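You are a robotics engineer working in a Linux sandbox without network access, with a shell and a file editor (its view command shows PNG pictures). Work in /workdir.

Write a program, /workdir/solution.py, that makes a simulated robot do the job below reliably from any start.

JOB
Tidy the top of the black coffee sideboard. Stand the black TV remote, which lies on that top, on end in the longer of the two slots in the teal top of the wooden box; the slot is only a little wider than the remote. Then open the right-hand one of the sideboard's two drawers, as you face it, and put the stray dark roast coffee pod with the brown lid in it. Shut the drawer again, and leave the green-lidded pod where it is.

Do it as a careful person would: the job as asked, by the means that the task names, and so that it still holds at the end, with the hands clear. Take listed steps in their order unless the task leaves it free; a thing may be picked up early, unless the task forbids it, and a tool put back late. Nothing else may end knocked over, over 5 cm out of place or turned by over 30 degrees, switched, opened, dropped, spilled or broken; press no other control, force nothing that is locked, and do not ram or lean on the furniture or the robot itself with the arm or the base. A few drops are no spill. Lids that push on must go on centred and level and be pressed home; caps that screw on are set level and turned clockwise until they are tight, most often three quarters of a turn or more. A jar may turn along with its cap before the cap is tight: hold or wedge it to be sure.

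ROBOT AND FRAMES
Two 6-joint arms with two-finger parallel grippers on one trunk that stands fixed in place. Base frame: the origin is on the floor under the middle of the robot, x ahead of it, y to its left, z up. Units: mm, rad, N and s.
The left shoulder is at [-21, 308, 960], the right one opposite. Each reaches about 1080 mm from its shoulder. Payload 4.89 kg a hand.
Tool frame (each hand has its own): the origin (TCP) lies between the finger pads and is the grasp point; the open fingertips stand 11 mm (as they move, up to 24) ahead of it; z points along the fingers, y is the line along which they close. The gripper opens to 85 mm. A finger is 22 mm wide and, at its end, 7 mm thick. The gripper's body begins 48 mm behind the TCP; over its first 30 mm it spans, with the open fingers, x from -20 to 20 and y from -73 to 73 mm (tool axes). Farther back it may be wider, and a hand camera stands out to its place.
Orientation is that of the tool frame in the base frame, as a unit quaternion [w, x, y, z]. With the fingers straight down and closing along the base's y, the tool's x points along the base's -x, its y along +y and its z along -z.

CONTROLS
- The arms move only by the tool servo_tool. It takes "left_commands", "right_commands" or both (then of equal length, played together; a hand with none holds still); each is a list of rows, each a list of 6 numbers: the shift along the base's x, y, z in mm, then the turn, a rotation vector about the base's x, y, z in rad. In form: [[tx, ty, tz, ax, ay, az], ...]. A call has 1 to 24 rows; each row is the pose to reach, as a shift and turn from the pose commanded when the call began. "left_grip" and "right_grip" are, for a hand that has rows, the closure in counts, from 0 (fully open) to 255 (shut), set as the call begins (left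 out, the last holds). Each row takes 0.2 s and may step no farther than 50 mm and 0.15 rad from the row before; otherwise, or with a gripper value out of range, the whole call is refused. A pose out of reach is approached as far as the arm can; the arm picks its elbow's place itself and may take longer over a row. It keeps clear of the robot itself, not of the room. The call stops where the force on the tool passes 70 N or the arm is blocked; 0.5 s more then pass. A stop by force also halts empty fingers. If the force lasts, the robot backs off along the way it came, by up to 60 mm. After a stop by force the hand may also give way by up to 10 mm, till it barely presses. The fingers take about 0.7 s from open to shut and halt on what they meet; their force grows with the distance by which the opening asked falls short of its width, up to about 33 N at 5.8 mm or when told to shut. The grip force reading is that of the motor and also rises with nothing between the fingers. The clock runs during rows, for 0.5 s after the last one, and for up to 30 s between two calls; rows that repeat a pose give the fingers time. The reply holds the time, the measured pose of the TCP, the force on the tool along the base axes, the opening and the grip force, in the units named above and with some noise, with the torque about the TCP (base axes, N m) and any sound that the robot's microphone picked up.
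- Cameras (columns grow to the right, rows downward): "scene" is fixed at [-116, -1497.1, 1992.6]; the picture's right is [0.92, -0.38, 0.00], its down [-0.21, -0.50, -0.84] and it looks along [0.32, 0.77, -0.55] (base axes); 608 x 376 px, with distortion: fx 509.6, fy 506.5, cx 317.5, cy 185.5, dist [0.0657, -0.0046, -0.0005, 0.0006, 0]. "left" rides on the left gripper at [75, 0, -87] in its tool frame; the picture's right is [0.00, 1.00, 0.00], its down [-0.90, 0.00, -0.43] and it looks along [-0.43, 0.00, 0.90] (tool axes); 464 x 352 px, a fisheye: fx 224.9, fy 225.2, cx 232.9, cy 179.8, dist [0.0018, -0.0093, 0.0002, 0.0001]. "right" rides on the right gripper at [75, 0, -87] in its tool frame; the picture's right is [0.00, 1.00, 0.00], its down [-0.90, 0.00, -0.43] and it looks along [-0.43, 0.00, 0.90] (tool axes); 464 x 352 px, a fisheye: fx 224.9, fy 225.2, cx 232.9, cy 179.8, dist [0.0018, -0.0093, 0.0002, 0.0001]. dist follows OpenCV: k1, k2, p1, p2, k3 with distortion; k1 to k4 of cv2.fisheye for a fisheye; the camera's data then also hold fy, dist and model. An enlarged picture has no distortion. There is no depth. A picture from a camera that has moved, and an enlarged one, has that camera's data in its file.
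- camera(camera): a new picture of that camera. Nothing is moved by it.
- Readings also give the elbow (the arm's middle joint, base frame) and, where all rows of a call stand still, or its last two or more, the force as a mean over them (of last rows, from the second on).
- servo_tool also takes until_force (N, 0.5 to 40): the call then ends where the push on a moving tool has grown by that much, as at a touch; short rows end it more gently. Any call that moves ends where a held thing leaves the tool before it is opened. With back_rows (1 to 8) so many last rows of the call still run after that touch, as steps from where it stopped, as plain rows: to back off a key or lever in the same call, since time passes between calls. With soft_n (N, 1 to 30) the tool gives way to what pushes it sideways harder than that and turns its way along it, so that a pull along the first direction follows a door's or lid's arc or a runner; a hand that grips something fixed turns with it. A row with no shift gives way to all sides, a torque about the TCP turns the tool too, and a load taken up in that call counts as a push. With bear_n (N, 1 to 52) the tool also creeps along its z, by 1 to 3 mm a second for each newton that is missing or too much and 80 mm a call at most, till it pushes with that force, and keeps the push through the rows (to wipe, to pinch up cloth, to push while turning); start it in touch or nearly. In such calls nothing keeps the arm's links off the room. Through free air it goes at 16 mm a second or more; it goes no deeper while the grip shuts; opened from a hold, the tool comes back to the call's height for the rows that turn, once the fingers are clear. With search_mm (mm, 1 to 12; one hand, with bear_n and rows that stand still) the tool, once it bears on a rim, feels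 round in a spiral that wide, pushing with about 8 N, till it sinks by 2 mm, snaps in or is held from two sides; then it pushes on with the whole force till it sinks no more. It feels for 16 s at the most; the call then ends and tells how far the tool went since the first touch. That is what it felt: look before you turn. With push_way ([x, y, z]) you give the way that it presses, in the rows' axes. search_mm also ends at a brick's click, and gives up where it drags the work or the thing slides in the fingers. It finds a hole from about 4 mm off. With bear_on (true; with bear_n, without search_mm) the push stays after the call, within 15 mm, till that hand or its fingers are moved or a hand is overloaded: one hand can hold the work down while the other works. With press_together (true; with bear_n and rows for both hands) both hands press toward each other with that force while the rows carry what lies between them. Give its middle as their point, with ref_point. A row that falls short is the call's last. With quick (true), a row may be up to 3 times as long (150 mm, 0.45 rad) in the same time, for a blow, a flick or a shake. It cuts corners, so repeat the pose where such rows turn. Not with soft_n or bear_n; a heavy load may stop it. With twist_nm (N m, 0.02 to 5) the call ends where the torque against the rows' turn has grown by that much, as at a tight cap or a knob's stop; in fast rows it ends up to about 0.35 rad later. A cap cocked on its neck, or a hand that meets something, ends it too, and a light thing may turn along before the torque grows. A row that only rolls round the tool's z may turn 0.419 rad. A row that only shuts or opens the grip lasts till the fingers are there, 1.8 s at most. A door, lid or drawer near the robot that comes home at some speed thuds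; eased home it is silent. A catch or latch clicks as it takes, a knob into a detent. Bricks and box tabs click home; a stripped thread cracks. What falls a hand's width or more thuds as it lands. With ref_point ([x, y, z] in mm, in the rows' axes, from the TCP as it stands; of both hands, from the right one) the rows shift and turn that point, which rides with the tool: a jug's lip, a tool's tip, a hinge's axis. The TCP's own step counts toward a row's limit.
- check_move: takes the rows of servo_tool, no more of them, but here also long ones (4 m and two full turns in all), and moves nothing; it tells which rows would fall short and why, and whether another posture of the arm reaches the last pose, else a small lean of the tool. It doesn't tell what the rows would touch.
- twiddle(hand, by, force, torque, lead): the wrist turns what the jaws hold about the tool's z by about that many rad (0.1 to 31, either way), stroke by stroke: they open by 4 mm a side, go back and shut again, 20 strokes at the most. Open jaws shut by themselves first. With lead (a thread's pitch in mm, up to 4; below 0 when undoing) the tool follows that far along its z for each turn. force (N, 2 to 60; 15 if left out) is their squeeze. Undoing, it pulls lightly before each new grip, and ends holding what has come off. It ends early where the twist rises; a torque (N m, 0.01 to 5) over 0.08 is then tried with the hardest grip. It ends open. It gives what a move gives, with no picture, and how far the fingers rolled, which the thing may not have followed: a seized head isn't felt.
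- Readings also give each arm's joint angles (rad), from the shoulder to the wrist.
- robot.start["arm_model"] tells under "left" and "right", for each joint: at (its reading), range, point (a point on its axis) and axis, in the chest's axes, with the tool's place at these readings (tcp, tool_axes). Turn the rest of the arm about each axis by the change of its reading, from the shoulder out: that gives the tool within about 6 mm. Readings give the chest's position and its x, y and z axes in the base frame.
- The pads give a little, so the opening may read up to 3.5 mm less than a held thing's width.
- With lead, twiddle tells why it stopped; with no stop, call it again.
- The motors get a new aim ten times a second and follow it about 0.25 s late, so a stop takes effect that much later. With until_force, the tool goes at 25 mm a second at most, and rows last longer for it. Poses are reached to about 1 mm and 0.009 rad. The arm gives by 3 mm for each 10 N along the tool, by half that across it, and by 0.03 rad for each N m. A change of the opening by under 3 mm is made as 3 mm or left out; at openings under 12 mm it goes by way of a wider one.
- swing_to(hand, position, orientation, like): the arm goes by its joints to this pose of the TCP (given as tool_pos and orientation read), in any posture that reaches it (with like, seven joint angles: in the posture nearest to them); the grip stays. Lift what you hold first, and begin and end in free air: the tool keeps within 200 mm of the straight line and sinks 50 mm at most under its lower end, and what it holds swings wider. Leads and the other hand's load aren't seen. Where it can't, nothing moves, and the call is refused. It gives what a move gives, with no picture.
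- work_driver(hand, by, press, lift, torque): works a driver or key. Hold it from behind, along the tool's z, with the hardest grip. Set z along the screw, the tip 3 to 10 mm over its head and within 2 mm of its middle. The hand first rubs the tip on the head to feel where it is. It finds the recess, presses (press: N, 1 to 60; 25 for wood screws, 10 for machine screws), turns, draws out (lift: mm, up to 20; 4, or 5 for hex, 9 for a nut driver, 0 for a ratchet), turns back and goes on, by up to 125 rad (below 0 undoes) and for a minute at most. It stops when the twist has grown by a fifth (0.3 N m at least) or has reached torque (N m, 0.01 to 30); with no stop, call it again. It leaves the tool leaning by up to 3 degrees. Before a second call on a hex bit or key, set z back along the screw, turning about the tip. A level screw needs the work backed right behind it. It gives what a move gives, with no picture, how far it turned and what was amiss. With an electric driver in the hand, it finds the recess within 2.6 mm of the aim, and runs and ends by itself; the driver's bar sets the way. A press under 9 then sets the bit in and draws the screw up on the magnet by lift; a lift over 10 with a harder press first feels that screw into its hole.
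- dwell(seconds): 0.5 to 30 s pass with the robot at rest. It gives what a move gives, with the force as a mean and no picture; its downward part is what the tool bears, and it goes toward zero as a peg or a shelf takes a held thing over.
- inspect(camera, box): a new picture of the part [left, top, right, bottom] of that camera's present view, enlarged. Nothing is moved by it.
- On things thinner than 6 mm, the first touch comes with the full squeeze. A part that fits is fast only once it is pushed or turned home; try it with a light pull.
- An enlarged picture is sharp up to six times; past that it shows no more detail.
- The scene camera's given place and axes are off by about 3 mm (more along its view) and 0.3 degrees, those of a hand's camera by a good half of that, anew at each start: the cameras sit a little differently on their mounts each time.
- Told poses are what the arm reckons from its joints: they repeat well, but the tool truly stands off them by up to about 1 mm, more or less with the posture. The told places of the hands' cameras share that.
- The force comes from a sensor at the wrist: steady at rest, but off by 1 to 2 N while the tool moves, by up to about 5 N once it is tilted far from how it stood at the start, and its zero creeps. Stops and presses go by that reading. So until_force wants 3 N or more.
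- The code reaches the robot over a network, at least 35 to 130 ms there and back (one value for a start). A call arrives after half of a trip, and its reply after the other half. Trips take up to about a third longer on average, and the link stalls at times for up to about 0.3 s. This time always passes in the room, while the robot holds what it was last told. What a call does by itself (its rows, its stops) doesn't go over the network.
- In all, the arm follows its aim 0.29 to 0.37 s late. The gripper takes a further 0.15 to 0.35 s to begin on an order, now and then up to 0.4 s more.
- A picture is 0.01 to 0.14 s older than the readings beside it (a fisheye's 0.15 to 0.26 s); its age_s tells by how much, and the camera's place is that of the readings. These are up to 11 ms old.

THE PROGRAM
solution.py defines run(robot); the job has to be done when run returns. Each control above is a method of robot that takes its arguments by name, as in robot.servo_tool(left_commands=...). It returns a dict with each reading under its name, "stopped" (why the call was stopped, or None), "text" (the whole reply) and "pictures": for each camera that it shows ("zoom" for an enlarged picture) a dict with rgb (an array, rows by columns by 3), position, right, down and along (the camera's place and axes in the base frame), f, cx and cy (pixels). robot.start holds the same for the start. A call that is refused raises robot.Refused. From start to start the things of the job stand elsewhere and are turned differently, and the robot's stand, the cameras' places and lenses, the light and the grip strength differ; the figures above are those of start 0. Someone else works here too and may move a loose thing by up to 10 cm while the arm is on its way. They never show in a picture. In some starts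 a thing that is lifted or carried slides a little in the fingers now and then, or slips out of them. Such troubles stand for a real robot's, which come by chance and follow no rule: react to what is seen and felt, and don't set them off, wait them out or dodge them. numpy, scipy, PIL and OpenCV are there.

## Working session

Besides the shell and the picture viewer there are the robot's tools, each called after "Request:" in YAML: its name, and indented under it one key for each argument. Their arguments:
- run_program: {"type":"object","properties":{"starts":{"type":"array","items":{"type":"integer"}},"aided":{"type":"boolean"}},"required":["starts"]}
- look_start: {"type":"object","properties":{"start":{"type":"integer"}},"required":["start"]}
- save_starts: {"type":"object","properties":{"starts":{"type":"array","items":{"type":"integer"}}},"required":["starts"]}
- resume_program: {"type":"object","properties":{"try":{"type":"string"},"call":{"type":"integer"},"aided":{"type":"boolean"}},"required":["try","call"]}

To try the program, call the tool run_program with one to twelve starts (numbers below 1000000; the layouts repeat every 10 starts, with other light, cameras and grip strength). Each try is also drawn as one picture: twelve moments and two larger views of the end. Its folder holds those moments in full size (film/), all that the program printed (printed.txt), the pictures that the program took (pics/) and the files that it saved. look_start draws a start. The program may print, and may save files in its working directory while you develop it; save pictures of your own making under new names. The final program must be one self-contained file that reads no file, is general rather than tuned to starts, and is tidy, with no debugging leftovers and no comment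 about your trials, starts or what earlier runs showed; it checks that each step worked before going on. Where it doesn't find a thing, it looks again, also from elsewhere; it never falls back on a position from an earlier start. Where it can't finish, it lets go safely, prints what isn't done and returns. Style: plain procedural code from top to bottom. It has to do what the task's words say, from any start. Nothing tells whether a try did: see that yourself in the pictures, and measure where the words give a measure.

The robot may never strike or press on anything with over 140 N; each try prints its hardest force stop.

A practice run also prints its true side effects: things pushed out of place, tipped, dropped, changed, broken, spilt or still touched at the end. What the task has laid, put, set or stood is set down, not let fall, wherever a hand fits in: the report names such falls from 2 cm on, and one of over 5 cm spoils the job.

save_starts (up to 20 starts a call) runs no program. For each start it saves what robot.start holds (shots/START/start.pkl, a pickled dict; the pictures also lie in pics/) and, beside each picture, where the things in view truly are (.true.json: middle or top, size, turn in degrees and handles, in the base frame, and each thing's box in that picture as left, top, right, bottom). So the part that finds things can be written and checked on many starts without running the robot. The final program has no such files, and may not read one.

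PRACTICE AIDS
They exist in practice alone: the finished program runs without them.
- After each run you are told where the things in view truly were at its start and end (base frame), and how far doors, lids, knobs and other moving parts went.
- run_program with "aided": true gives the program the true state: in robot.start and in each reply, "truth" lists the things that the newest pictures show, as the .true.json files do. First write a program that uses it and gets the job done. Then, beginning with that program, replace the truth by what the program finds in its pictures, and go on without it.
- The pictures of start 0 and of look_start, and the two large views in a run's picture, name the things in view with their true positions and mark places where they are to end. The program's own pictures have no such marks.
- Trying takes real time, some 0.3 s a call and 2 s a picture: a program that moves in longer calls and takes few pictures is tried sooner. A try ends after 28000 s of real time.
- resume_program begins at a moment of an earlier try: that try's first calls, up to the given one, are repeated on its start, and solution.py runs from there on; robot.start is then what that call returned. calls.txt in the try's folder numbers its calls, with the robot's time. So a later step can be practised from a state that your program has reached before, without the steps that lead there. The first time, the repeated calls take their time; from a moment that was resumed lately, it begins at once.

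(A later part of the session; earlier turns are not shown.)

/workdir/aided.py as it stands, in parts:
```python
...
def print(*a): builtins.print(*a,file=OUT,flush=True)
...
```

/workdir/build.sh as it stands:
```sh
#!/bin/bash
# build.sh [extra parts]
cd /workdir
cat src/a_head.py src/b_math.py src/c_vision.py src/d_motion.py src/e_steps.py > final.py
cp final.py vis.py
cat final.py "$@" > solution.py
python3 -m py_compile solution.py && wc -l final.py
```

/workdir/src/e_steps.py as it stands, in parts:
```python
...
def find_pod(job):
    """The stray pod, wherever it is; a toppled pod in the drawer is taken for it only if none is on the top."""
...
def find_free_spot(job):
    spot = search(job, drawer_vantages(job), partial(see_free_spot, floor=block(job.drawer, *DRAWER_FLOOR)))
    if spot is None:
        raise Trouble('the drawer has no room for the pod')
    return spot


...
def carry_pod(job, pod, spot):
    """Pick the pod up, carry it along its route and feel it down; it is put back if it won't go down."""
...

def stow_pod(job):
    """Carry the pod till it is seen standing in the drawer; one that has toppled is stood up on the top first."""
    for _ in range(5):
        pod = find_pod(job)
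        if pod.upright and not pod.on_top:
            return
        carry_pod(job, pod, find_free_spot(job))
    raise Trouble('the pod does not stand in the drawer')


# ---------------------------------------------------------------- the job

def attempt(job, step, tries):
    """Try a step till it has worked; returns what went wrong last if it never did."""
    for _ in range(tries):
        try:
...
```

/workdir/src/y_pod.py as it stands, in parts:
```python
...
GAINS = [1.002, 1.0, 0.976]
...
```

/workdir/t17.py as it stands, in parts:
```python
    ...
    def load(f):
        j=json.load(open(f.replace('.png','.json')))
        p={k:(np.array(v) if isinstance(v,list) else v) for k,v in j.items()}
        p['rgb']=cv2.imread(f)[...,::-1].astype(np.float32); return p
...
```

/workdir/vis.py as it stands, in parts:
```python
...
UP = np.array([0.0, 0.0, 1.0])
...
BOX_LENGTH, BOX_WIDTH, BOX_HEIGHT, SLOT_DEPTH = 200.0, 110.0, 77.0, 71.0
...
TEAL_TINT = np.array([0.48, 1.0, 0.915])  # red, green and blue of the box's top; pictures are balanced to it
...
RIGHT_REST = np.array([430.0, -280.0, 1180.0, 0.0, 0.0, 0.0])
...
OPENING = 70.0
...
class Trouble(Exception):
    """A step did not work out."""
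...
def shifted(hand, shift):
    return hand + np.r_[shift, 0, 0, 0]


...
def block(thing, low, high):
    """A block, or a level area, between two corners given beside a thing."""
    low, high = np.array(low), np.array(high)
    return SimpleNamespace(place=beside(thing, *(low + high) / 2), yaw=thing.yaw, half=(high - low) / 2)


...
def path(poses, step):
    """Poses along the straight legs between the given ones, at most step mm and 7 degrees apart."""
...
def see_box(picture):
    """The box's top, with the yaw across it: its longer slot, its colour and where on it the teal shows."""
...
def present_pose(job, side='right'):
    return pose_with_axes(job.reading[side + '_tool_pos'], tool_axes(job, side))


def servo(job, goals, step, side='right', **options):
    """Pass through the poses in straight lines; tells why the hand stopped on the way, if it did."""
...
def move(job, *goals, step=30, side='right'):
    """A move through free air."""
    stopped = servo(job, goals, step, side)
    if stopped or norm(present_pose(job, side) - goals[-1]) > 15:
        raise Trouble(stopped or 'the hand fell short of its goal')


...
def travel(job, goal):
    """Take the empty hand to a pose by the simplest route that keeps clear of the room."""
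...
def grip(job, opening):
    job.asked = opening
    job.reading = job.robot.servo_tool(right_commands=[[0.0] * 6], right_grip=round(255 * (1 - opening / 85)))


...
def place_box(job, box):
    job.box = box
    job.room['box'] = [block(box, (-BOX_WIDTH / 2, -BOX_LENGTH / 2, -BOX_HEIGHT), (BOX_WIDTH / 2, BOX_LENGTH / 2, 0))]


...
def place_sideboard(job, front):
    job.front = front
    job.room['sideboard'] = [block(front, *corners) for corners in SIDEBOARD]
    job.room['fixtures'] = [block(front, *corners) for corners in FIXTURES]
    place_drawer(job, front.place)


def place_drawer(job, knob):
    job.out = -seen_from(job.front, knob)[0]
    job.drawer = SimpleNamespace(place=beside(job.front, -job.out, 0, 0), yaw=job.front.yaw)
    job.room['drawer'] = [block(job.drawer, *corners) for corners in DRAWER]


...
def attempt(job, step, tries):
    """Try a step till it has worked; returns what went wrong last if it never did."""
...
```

Request:
resume_program:
  try: "043_start53"
  call: 41

```text
start 53: the program ran to its end; ended at 61 s after 5 calls; force stops 0; side effects: none; picture: runs/044_start53/film.png
truly, at the start (base frame, mm): tv remote middle [831.0, -317.0, 928.0], turned -176.0 degrees; coffee pod drawer middle [645.0, -120.0, 802.0], slid to 0.0 (shut 0.0, open 288.0); dark roast coffee pod middle [550.0, -200.0, 941.0], turned -90.0 degrees; brew button middle [588.0, 15.0, 1114.0], slid to -0.0 (shut 0.0, open 2.0); cup size dial middle [575.0, -72.0, 1137.0], turned to 0.0 degrees (shut 0.0, open 100.0); brewer lid middle [683.0, -30.0, 1200.0], turned to -0.0 degrees (shut 0.0, open 80.0); shape sorter middle [630.0, -310.0, 958.0], turned 90.0 degrees; pod coffee brewer middle [710.0, 32.0, 1050.0], turned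 -90.0 degrees; brewer water tank middle [765.0, 115.0, 1042.0], turned -90.0 degrees; frother button middle [570.0, 310.0, 941.0], slid to -0.0 (shut 0.0, open 2.0)
truly, at the end (base frame, mm): tv remote middle [634.0, -255.0, 1012.0], turned -88.0 degrees; coffee pod drawer middle [645.0, -120.0, 802.0], slid to 0.0 (shut 0.0, open 288.0); dark roast coffee pod middle [550.0, -200.0, 941.0], turned -90.0 degrees; remote power button middle [625.0, -255.0, 1067.0], slid to -0.0 (shut 0.0, open 2.0); volume up button middle [625.0, -255.0, 1027.0], slid to -0.0 (shut 0.0, open 2.0); volume down button middle [625.0, -255.0, 997.0], slid to -0.0 (shut 0.0, open 2.0); cup size dial middle [575.0, -72.0, 1137.0], turned to 0.0 degrees (shut 0.0, open 100.0); shape sorter middle [630.0, -310.0, 958.0], turned 90.0 degrees; brewer lid middle [683.0, -30.0, 1200.0], turned to -0.0 degrees (shut 0.0, open 80.0); brew button middle [588.0, 15.0, 1114.0], slid to -0.0 (shut 0.0, open 2.0); pod coffee brewer middle [710.0, 32.0, 1050.0], turned -90.0 degrees; frother button middle [570.0, 310.0, 941.0], slid to -0.0 (shut 0.0, open 2.0); milk frother base middle [630.0, 310.0, 943.0], turned -90.0 degrees; pod coffee brewer plug middle [928.0, -130.0, 1060.0], turned -90.0 degrees; brewer water tank middle [765.0, 115.0, 1042.0], turned -90.0 degrees; decaf coffee pod middle [570.0, 470.0, 941.0], turned -90.0 degrees
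truly, parts that move: coffee pod drawer slides from 0 (shut) to 288 (open) mm: 0 at the start, 0 to 0 on the way, 0 at the end; brew button slides from 0 (shut) to 2 (open) mm: -0 at the start, -0 to -0 on the way, -0 at the end; cup size dial turns from 0 (shut) to 100 (open) degrees: 0 at the start, 0 to 0 on the way, 0 at the end; brewer lid turns from 0 (shut) to 80 (open) degrees: -0 at the start, -0 to -0 on the way, -0 at the end; frother button slides from 0 (shut) to 2 (open) mm: -0 at the start, -0 to -0 on the way, -0 at the end; volume down button slides from 0 (shut) to 2 (open) mm: -0 at the start, -0 to -0 on the way, -0 at the end; volume up button slides from 0 (shut) to 2 (open) mm: -0 at the start, -0 to -0 on the way, -0 at the end; remote power button slides from 0 (shut) to 2 (open) mm: -0 at the start, -0 to -0 on the way, -0 at the end
[ 615. -262. 1146.   -0.   90.    0.] 45.9
[ 615. -262. 1104.    0.   90.   -0.] 45.9
```

```bash
cd /workdir && python3 - <<'EOF'
p='src/e_steps.py'
s=open(p).read()
a=s.index('def stow_pod(job):')
b=s.index('# ---------------------------------------------------------------- the job')
new='''def stow_pod(job):
    """Carry the pod till it has been set down in the drawer and is seen standing there.

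    One that has toppled is stood up on the top first; one that has dropped into the drawer is taken again.
    """
    pod = find_pod(job)
    for _ in range(4):
        carry_pod(job, pod, find_free_spot(job))
        pod = find_pod(job)
        if pod.upright and not pod.on_top:
            return
    raise Trouble('the pod does not stand in the drawer')


'''
open(p,'w').write(s[:a]+new+s[b:])
EOF
cat src/y_poddrop.py; sed -n '/STEP stow_pod/,/STEP shut_drawer/p' runs/043_start53/out.txt | cut -c1-150; awk '$2>102 && $2<134' runs/043_start53/calls.txt | tr '\n' ';'; grep -E "place_sideboard|measure_box" runs/043_start53/out.txt
```

```text
# ================= practice only: open the fingers on the pod's way to the drawer, to exercise the recovery
import random
_move = move
_LEFT = [2]
_RNG = []
def move(job, *goals, step=30, side='right'):
    f = sys._getframe(1)
    if f.f_code.co_name == 'carry_pod' and len(goals) == 3 and f.f_locals['pod'].upright and _LEFT[0]:
        if not _RNG: _RNG.append(random.Random(int(job.robot.start['pictures']['right']['rgb'].sum())))
        _LEFT[0] -= 1
        p = path([present_pose(job), *goals], step)
        n = _RNG[0].randint(1, len(p) - 1)
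        _move(job, *p[:n], step=step)
        job.asked = 60
        _servo(job, p[n:n + 3], step, right_grip=round(255 * (1 - 60 / 85)))
        _say('STAGE drop at', _r(p[n - 1]))
        raise Trouble('drop at x=%.0f' % p[n - 1][0])
    return _move(job, *goals, step=step, side=side)
STEP stow_pod
110 look17 search<find_pod_on_top<g [516, -191, 1122, 0, 0, 0]
      find_pod_on_top ([550.9, -200.5, 937.4], True, -0.0)
113 look18 search<find_free_spot<stow_pod [422, -120, 1002, 0, 0, 0]
      grip (70.0, 69.9, 0.0)
118 look19 hover_over<g<carry_pod [552, -201, 1051, -10, 10, 0]
120 look20 hover_over<g<carry_pod [551, -201, 991, -10, 10, 0]
      hover_over ([551.5, -200.0, 916.4], [551.5, -200.0, 961.4, -10.0, 10.0, 0.0], 'clear', 17.3)
122   servo close_on {'until_force': 8} off [-0.2, 0.4, 0.1, 0.2, 0.3, -0.2] F [0.5, -0.1, 0.2] w 69.9  []
      grip (42.0, 47.5, 19.8)
132   servo set_down {'until_force': 6} off [0.4, -0.3, 0.3, -0.2, -0.0, 0.0] F [0.7, 0.3, 0.2] w 47.5  []
136   servo set_down {'until_force': 4} off [0.5, -0.2, 15.5, -0.2, -0.0, 0.0] F [0.9, -0.4, 0.8] w 47.5 stopped in row 17 (right hand): the forc []
137   servo set_down {'until_force': 4} off [0.6, -0.1, 15.4, -0.2, -0.0, 0.0] F [0.9, -0.2, 0.7] w 47.5 stopped in row 4 (right hand): the force []
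      set_down 0.4
      grip (70.0, 69.9, 0.0)
143 look21 search<find_pod_in_drawer<g [423, -120, 1001, 0, 0, 0]
      find_pod_in_drawer ([371.6, -87.3, 788.4], True, -0.0)
STEP shut_drawer
66 105.3 s servo_tool;67 106.4 s dwell;68 106.5 s camera;69 109.0 s servo_tool;70 110.1 s dwell;71 110.3 s camera;72 112.2 s servo_tool;73 113.2 s dwell;74 113.3 s camera;75 114.2 s servo_tool;76 116.4 s servo_tool;77 117.5 s dwell;78 117.6 s camera;79 118.7 s servo_tool;80 119.8 s dwell;81 119.8 s camera;82 121.8 s servo_tool;83 123.8 s servo_tool;84 127.5 s servo_tool;85 132.0 s servo_tool;8 look1 search<measure_box<g [698, -310, 1136, 0, 0, 0]
      measure_box ([629.2, -262.1, 993.4], 0.1)
      place_sideboard ([486.2, -121.2, 811.4], -0.0)
      place_sideboard ([485.1, -120.3, 811.4], -0.0)
24 look5 search<measure_box<g [700, -311, 1133, 0, 0, 0]
      measure_box ([629.7, -262.2, 993.7], 0.2)
```

```bash
cd /workdir && cat src/y_pod.py; cat > src/y_tmp.py <<'EOF'


def _run(robot):
    job = SimpleNamespace(robot=robot, reading=robot.dwell(seconds=0.5), asked=42, gains=1.0, room={}, out=0, remote_taken=True, pod_taken=True)
    print(np.round(present_pose(job)), job.reading['right_opening'])
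    servo(job, [shifted(present_pose(job), -48 * UP)], 8)
    grip(job, OPENING)
    robot.dwell(seconds=1)
    move(job, shifted(present_pose(job), [0, 0, 120]))
    job.room['remote'] = [block(SimpleNamespace(place=np.array([630, -262, 994.]), yaw=0), (-25, -25, 0), (25, 25, 110))]
    box = SimpleNamespace(place=np.array([630, -310, 993.7]), yaw=0)
    place_box(job, box); job.top = box.place[2] - BOX_HEIGHT
    job.gains = np.array(GAINS)
    place_sideboard(job, SimpleNamespace(place=np.array([485.1, -120.3, 811.4]), yaw=0))
    place_drawer(job, np.array([283.1, -120.2, 811.4]))
    print(attempt(job, stow_pod, 6), attempt(job, shut_drawer, 3))
    travel(job, RIGHT_REST)
EOF
python3 - <<'EOF'
import pickle, numpy as np, sys
sys.path.insert(0,'/workdir')
from vis import *
L=pickle.load(open('/workdir/runs/043_start53/log.pkl','rb'))
p=dict(L[1]['pic']); p['rgb']=p['rgb'].astype(np.float32)
b=see_box(p); g=TEAL_TINT*b.colour[1]/b.colour
print(g)
open('/workdir/src/y_tmp.py','a').write(f'GAINS = {np.round(g,3).tolist()}\n')
EOF
./build.sh src/z_dev.py src/y_tmp.py
```

```text
# ================= practice only: go on from a moment with the drawer open and the pod out of the fingers
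def _run(robot):
    job = SimpleNamespace(robot=robot, reading=robot.start, asked=70, gains=np.array(GAINS), room={}, out=0, pod_taken=True, remote_taken=True)
    box = SimpleNamespace(place=np.array([631., -311, 995.7]), yaw=0.)
    box.slot = SimpleNamespace(place=np.array([631., -262, 995.7]), yaw=0.)
    place_box(job, box); job.top = 918.7
    job.room['remote'] = [block(box.slot, (-15, -25, 0), (15, 25, 103))]
    place_sideboard(job, SimpleNamespace(place=np.array([483.5, -121, 813.7]), yaw=0.))
    place_drawer(job, np.array([283., -121, 813.7]))
    print(attempt(job, stow_pod, TRIES))
    print(attempt(job, shut_drawer, 3))
    travel(job, RIGHT_REST)
GAINS = [1.002, 1.0, 0.976]
TRIES = 4
[1.03703704 1.         0.98236196]
1207 final.py
```

Request:
resume_program:
  try: "043_start53"
  call: 84

```text
start 53: the program ran to its end; ended at 195 s after 42 calls; force stops 0; side effects: none; picture: runs/045_start53/film.png
truly, at the start (base frame, mm): tv remote middle [831.0, -317.0, 928.0], turned -176.0 degrees; coffee pod drawer middle [645.0, -120.0, 802.0], slid to 0.0 (shut 0.0, open 288.0); dark roast coffee pod middle [550.0, -200.0, 941.0], turned -90.0 degrees; brew button middle [588.0, 15.0, 1114.0], slid to -0.0 (shut 0.0, open 2.0); cup size dial middle [575.0, -72.0, 1137.0], turned to 0.0 degrees (shut 0.0, open 100.0); brewer lid middle [683.0, -30.0, 1200.0], turned to -0.0 degrees (shut 0.0, open 80.0); shape sorter middle [630.0, -310.0, 958.0], turned 90.0 degrees; pod coffee brewer middle [710.0, 32.0, 1050.0], turned -90.0 degrees; brewer water tank middle [765.0, 115.0, 1042.0], turned -90.0 degrees; frother button middle [570.0, 310.0, 941.0], slid to -0.0 (shut 0.0, open 2.0)
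truly, at the end (base frame, mm): tv remote middle [627.0, -263.0, 1012.0], turned -89.0 degrees; coffee pod drawer middle [645.0, -120.0, 802.0], slid to -0.0 (shut 0.0, open 288.0); dark roast coffee pod middle [575.0, -154.0, 792.0], turned -72.0 degrees; remote power button middle [617.0, -264.0, 1067.0], slid to -0.0 (shut 0.0, open 2.0); volume up button middle [617.0, -264.0, 1027.0], slid to -0.0 (shut 0.0, open 2.0); cup size dial middle [575.0, -72.0, 1137.0], turned to 0.0 degrees (shut 0.0, open 100.0); volume down button middle [617.0, -264.0, 997.0], slid to -0.0 (shut 0.0, open 2.0); brew button middle [588.0, 15.0, 1114.0], slid to -0.0 (shut 0.0, open 2.0); shape sorter middle [630.0, -310.0, 958.0], turned 90.0 degrees; frother button middle [570.0, 310.0, 941.0], slid to -0.0 (shut 0.0, open 2.0); brewer lid middle [683.0, -30.0, 1200.0], turned to -0.0 degrees (shut 0.0, open 80.0); milk frother base middle [630.0, 310.0, 943.0], turned -90.0 degrees; brewer water tank middle [765.0, 115.0, 1042.0], turned -90.0 degrees; decaf coffee pod middle [570.0, 470.0, 941.0], turned -90.0 degrees; pod coffee brewer middle [710.0, 32.0, 1050.0], turned -90.0 degrees
truly, parts that move: coffee pod drawer slides from 0 (shut) to 288 (open) mm: 0 at the start, 0 to 204.1 on the way, -0 at the end; brew button slides from 0 (shut) to 2 (open) mm: -0 at the start, -0 to -0 on the way, -0 at the end; cup size dial turns from 0 (shut) to 100 (open) degrees: 0 at the start, 0 to 0 on the way, 0 at the end; brewer lid turns from 0 (shut) to 80 (open) degrees: -0 at the start, -0 to -0 on the way, -0 at the end; frother button slides from 0 (shut) to 2 (open) mm: -0 at the start, -0 to -0 on the way, -0 at the end; remote power button slides from 0 (shut) to 2 (open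) mm: -0 at the start, -0 to -0 on the way, -0 at the end; volume up button slides from 0 (shut) to 2 (open) mm: -0 at the start, -0 to -0 on the way, -0 at the end; volume down button slides from 0 (shut) to 2 (open) mm: -0 at the start, -0 to -0 on the way, -0 at the end
[372. -87. 922.  -0.  10.   0.] 47.5
None None
```

```bash
cd /workdir && cut -c1-160 runs/045_start53/out.txt | head -30; ./build.sh; awk 'length>120' solution.py; python3 - <<'EOF'
import ast
src=open('/workdir/solution.py').read(); t=ast.parse(src)
defs=set()
for n in t.body:
    if isinstance(n,(ast.FunctionDef,ast.ClassDef)): defs.add(n.name)
    elif isinstance(n,ast.Assign):
        for x in ast.walk(n.targets[0]):
            if isinstance(x,ast.Name): defs.add(x.id)
    elif isinstance(n,(ast.Import,ast.ImportFrom)):
        for a in n.names: defs.add(a.asname or a.name)
used={x.id for x in ast.walk(t) if isinstance(x,ast.Name) and isinstance(x.ctx,ast.Load)}
print('unused',defs-used)
EOF
sed -n '/-- the drawer/,/-- the pod/p' solution.py; sed -n '/^# The hands/,/^HAND_BALLS/p' solution.py
```

```text
      grip (70.0, 69.9, 0.0)
      place_sideboard ([485.1, -120.3, 811.4], 0.0)
STEP stow_pod
137 look0 search<find_pod_in_drawer<g [424, -120, 1001, 0, 0, 0]
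      find_pod_in_drawer ([369.1, -87.3, 788.4], True, 0.0)
139 look1 search<find_free_spot<stow_pod [424, -120, 1001, 0, 0, 0]
      grip (70.0, 69.9, 0.0)
143 look2 hover_over<g<carry_pod [368, -88, 903, 0, -10, 0]
146 look3 hover_over<g<carry_pod [369, -87, 842, 0, -10, 0]
      hover_over ([369.1, -87.3, 767.4], [369.1, -87.3, 812.4, 0.0, -10.0, 0.0], 'clear', 19.6)
148   servo close_on {'until_force': 8} off [0.1, 0.0, 0.3, -0.2, -0.2, -0.1] F [-1.0, 0.6, 0.7] w 69.9  []
      grip (42.0, 45.9, 19.8)
158   servo set_down {'until_force': 6} off [-0.7, 0.1, -0.1, 0.2, 0.0, 0.0] F [-0.4, 0.5, -0.1] w 45.9  []
162   servo set_down {'until_force': 4} off [-0.4, 0.1, 15.3, 0.2, 0.0, 0.0] F [-0.5, 0.4, 0.3] w 45.9 stopped in row 16 (right hand): the forc []
163   servo set_down {'until_force': 4} off [-0.4, 0.1, 15.3, 0.2, 0.0, 0.0] F [-0.2, 0.3, 0.7] w 45.9 stopped in row 3 (right hand): the force []
      set_down 0.3
      grip (70.0, 69.9, 0.0)
168 look4 search<find_pod_in_drawer<g [423, -120, 1001, 0, 0, 0]
      find_pod_in_drawer ([370.8, -155.1, 788.4], True, 0.0)
STEP shut_drawer
      grip (70.0, 69.9, 0.1)
173 look5 search<find_knob<g [254, -120, 908, 0, 35, 0]
      find_knob ([282.9, -120.7, 811.4], 202.2)
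178   servo touch_drawer {'until_force': 5} off [-20.2, 0.8, -0.3, -0.1, -0.2, -0.2] F [1.9, 0.0, -0.7] w 69.9 stopped in row 13 (right hand): the forc []
      touch_drawer ([], 'tcp', [282.7, -119.5, 826.1], 'tip', [291.8, -154.6, 813.1], 'F', [1.9, 0.0, -0.7], 'w', 69.9, 'out', 202.2)
      slide_drawer ([192.2, 10.0], 'tcp', [469.8, -119.7, 825.7], 'tip', [478.8, -154.8, 812.7], 'F', [-14.0, 0.0, -0.2], 'w', 71.3, 'out', 15.1)
187   servo slide_drawer {'until_force': 10} off [-6.9, -0.1, 0.3, -0.0, 0.3, -0.0] F [0.1, -0.3, 0.9] w 69.9 stopped in row 23 (right hand): the forc []
      slide_drawer ([24.0, 1.0], 'tcp', [486.9, -119.8, 826.0], 'tip', [496.0, -154.9, 813.0], 'F', [0.1, -0.3, 0.9], 'w', 69.9, 'out', -2.0)
192 look6 search<find_knob<g [457, -121, 909, 0, 35, 0]
      find_knob ([485.2, -120.3, 811.4], -0.1)
1207 final.py
unused set()
# ---------------------------------------------------------------- the drawer

def find_knob(job):
    """Look at the right-hand knob from close by, and note how far its drawer stands out."""
    for _ in range(3):
        expected = job.out
        vantages = vantages_beside(job.drawer, (-30, 0, 97, 0, 35), (-50, 0, 130, 0, 35), (-40, -50, 110, 15, 40))
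        knob = search(job, vantages, lambda picture: see_knob(picture, job.front, expected))
        if knob is None:
            break
        place_drawer(job, knob)
        if abs(job.out - expected) < 15:
            return knob
    raise Trouble('the knob is not to be seen')


def touch_drawer(job):
    """Feel for the drawer's front with a fingertip on each side of the knob."""
    grip(job, OPENING)
    find_knob(job)
    before, beyond = vantages_beside(job.drawer, (-15, 0, 15, 0, 35), (20, 0, 15, 0, 35))
    move(job, before)
    if not servo(job, [beyond], 1.5, until_force=5):
        raise Trouble("the drawer's front was not felt")


def hook_knob(job):
    """From a touch on the front, turn the hand side-on and feel one fingertip down behind the knob's head."""
    touching, axes = present_pose(job), turn(job.front.yaw)
    angles = job.front.yaw + 90, 0, HOOK_BANK
    hook = pose(touching[:3] + axes @ [8, 0, 15] - attitude(*angles) @ FINGERTIP, *angles)
    away = axes @ [-30, 0, 60]
    move(job, shifted(touching, away), shifted(hook, away), hook)
    if not servo(job, [shifted(hook, -40 * UP)], 2, until_force=5):
        raise Trouble("the knob's neck was not felt")


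def slide_drawer(job, inward, step, **options):
    """Move the hand along the drawer's line of travel, and reckon that the drawer comes along."""
    before = present_pose(job)
    servo(job, [shifted(before, inward * turn(job.front.yaw)[:, 0])], step, **options)
    place_drawer(job, job.drawer.place + (present_pose(job) - before)[:3])


def leave_drawer(job):
    """Draw the fingers back along their length and look where the drawer has stayed."""
    move(job, shifted(present_pose(job), -80 * tool_axes(job)[:, 2]), step=15)
    find_knob(job)


def open_drawer(job):
    touch_drawer(job)
    hook_knob(job)
    slide_drawer(job, job.out - DRAWER_PULL - HOOK_PLAY, 10)
    leave_drawer(job)
    if job.out < DRAWER_PULL - 15:
        raise Trouble('the drawer did not come out far enough')


def shut_drawer(job):
    """Push the drawer most of the way in, and ease it home."""
    touch_drawer(job)
    slide_drawer(job, max(job.out - 10, 6), 10)
    slide_drawer(job, 24, 1, until_force=10)
    leave_drawer(job)
    if job.out > DRAWER_SHUT:
        raise Trouble('the drawer still stands out')


# ---------------------------------------------------------------- the pod
# The hands.
LEFT_REST = np.array([410.0, 190.0, 1200.0, 0.0, 0.0, 0.0])
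RIGHT_REST = np.array([430.0, -280.0, 1180.0, 0.0, 0.0, 0.0])
YAW_LIMIT = 166.0
POD_YAWS = range(-135, 166, 15)  # the wrist reaches these both on the top and in the drawer
OPENING = 70.0
SLANT = 40.0  # the hand's tilt, one way and then the other, as it stands a toppled pod up
TURNING_SPOT = 162.0  # how far behind the slot the remote is turned round
HOOK_BANK, HOOK_PLAY = -35.0, 8.0  # as one fingertip pulls the knob: the hand's bank, and its lead on the drawer
FINGERTIP = np.array([0.0, -OPENING / 2, 16.0])  # that fingertip's inner edge, in the tool frame
FINGER_REACH = 21.2  # of the fingertips beyond the TCP, when closed on the remote or the pod
HAND_BALLS = np.array(  # x, y, z and radius, in the tool frame, of balls that cover the open hand
```

```bash
cd /workdir && cp solution.py cand_046.py
```

```text
(no output)
```

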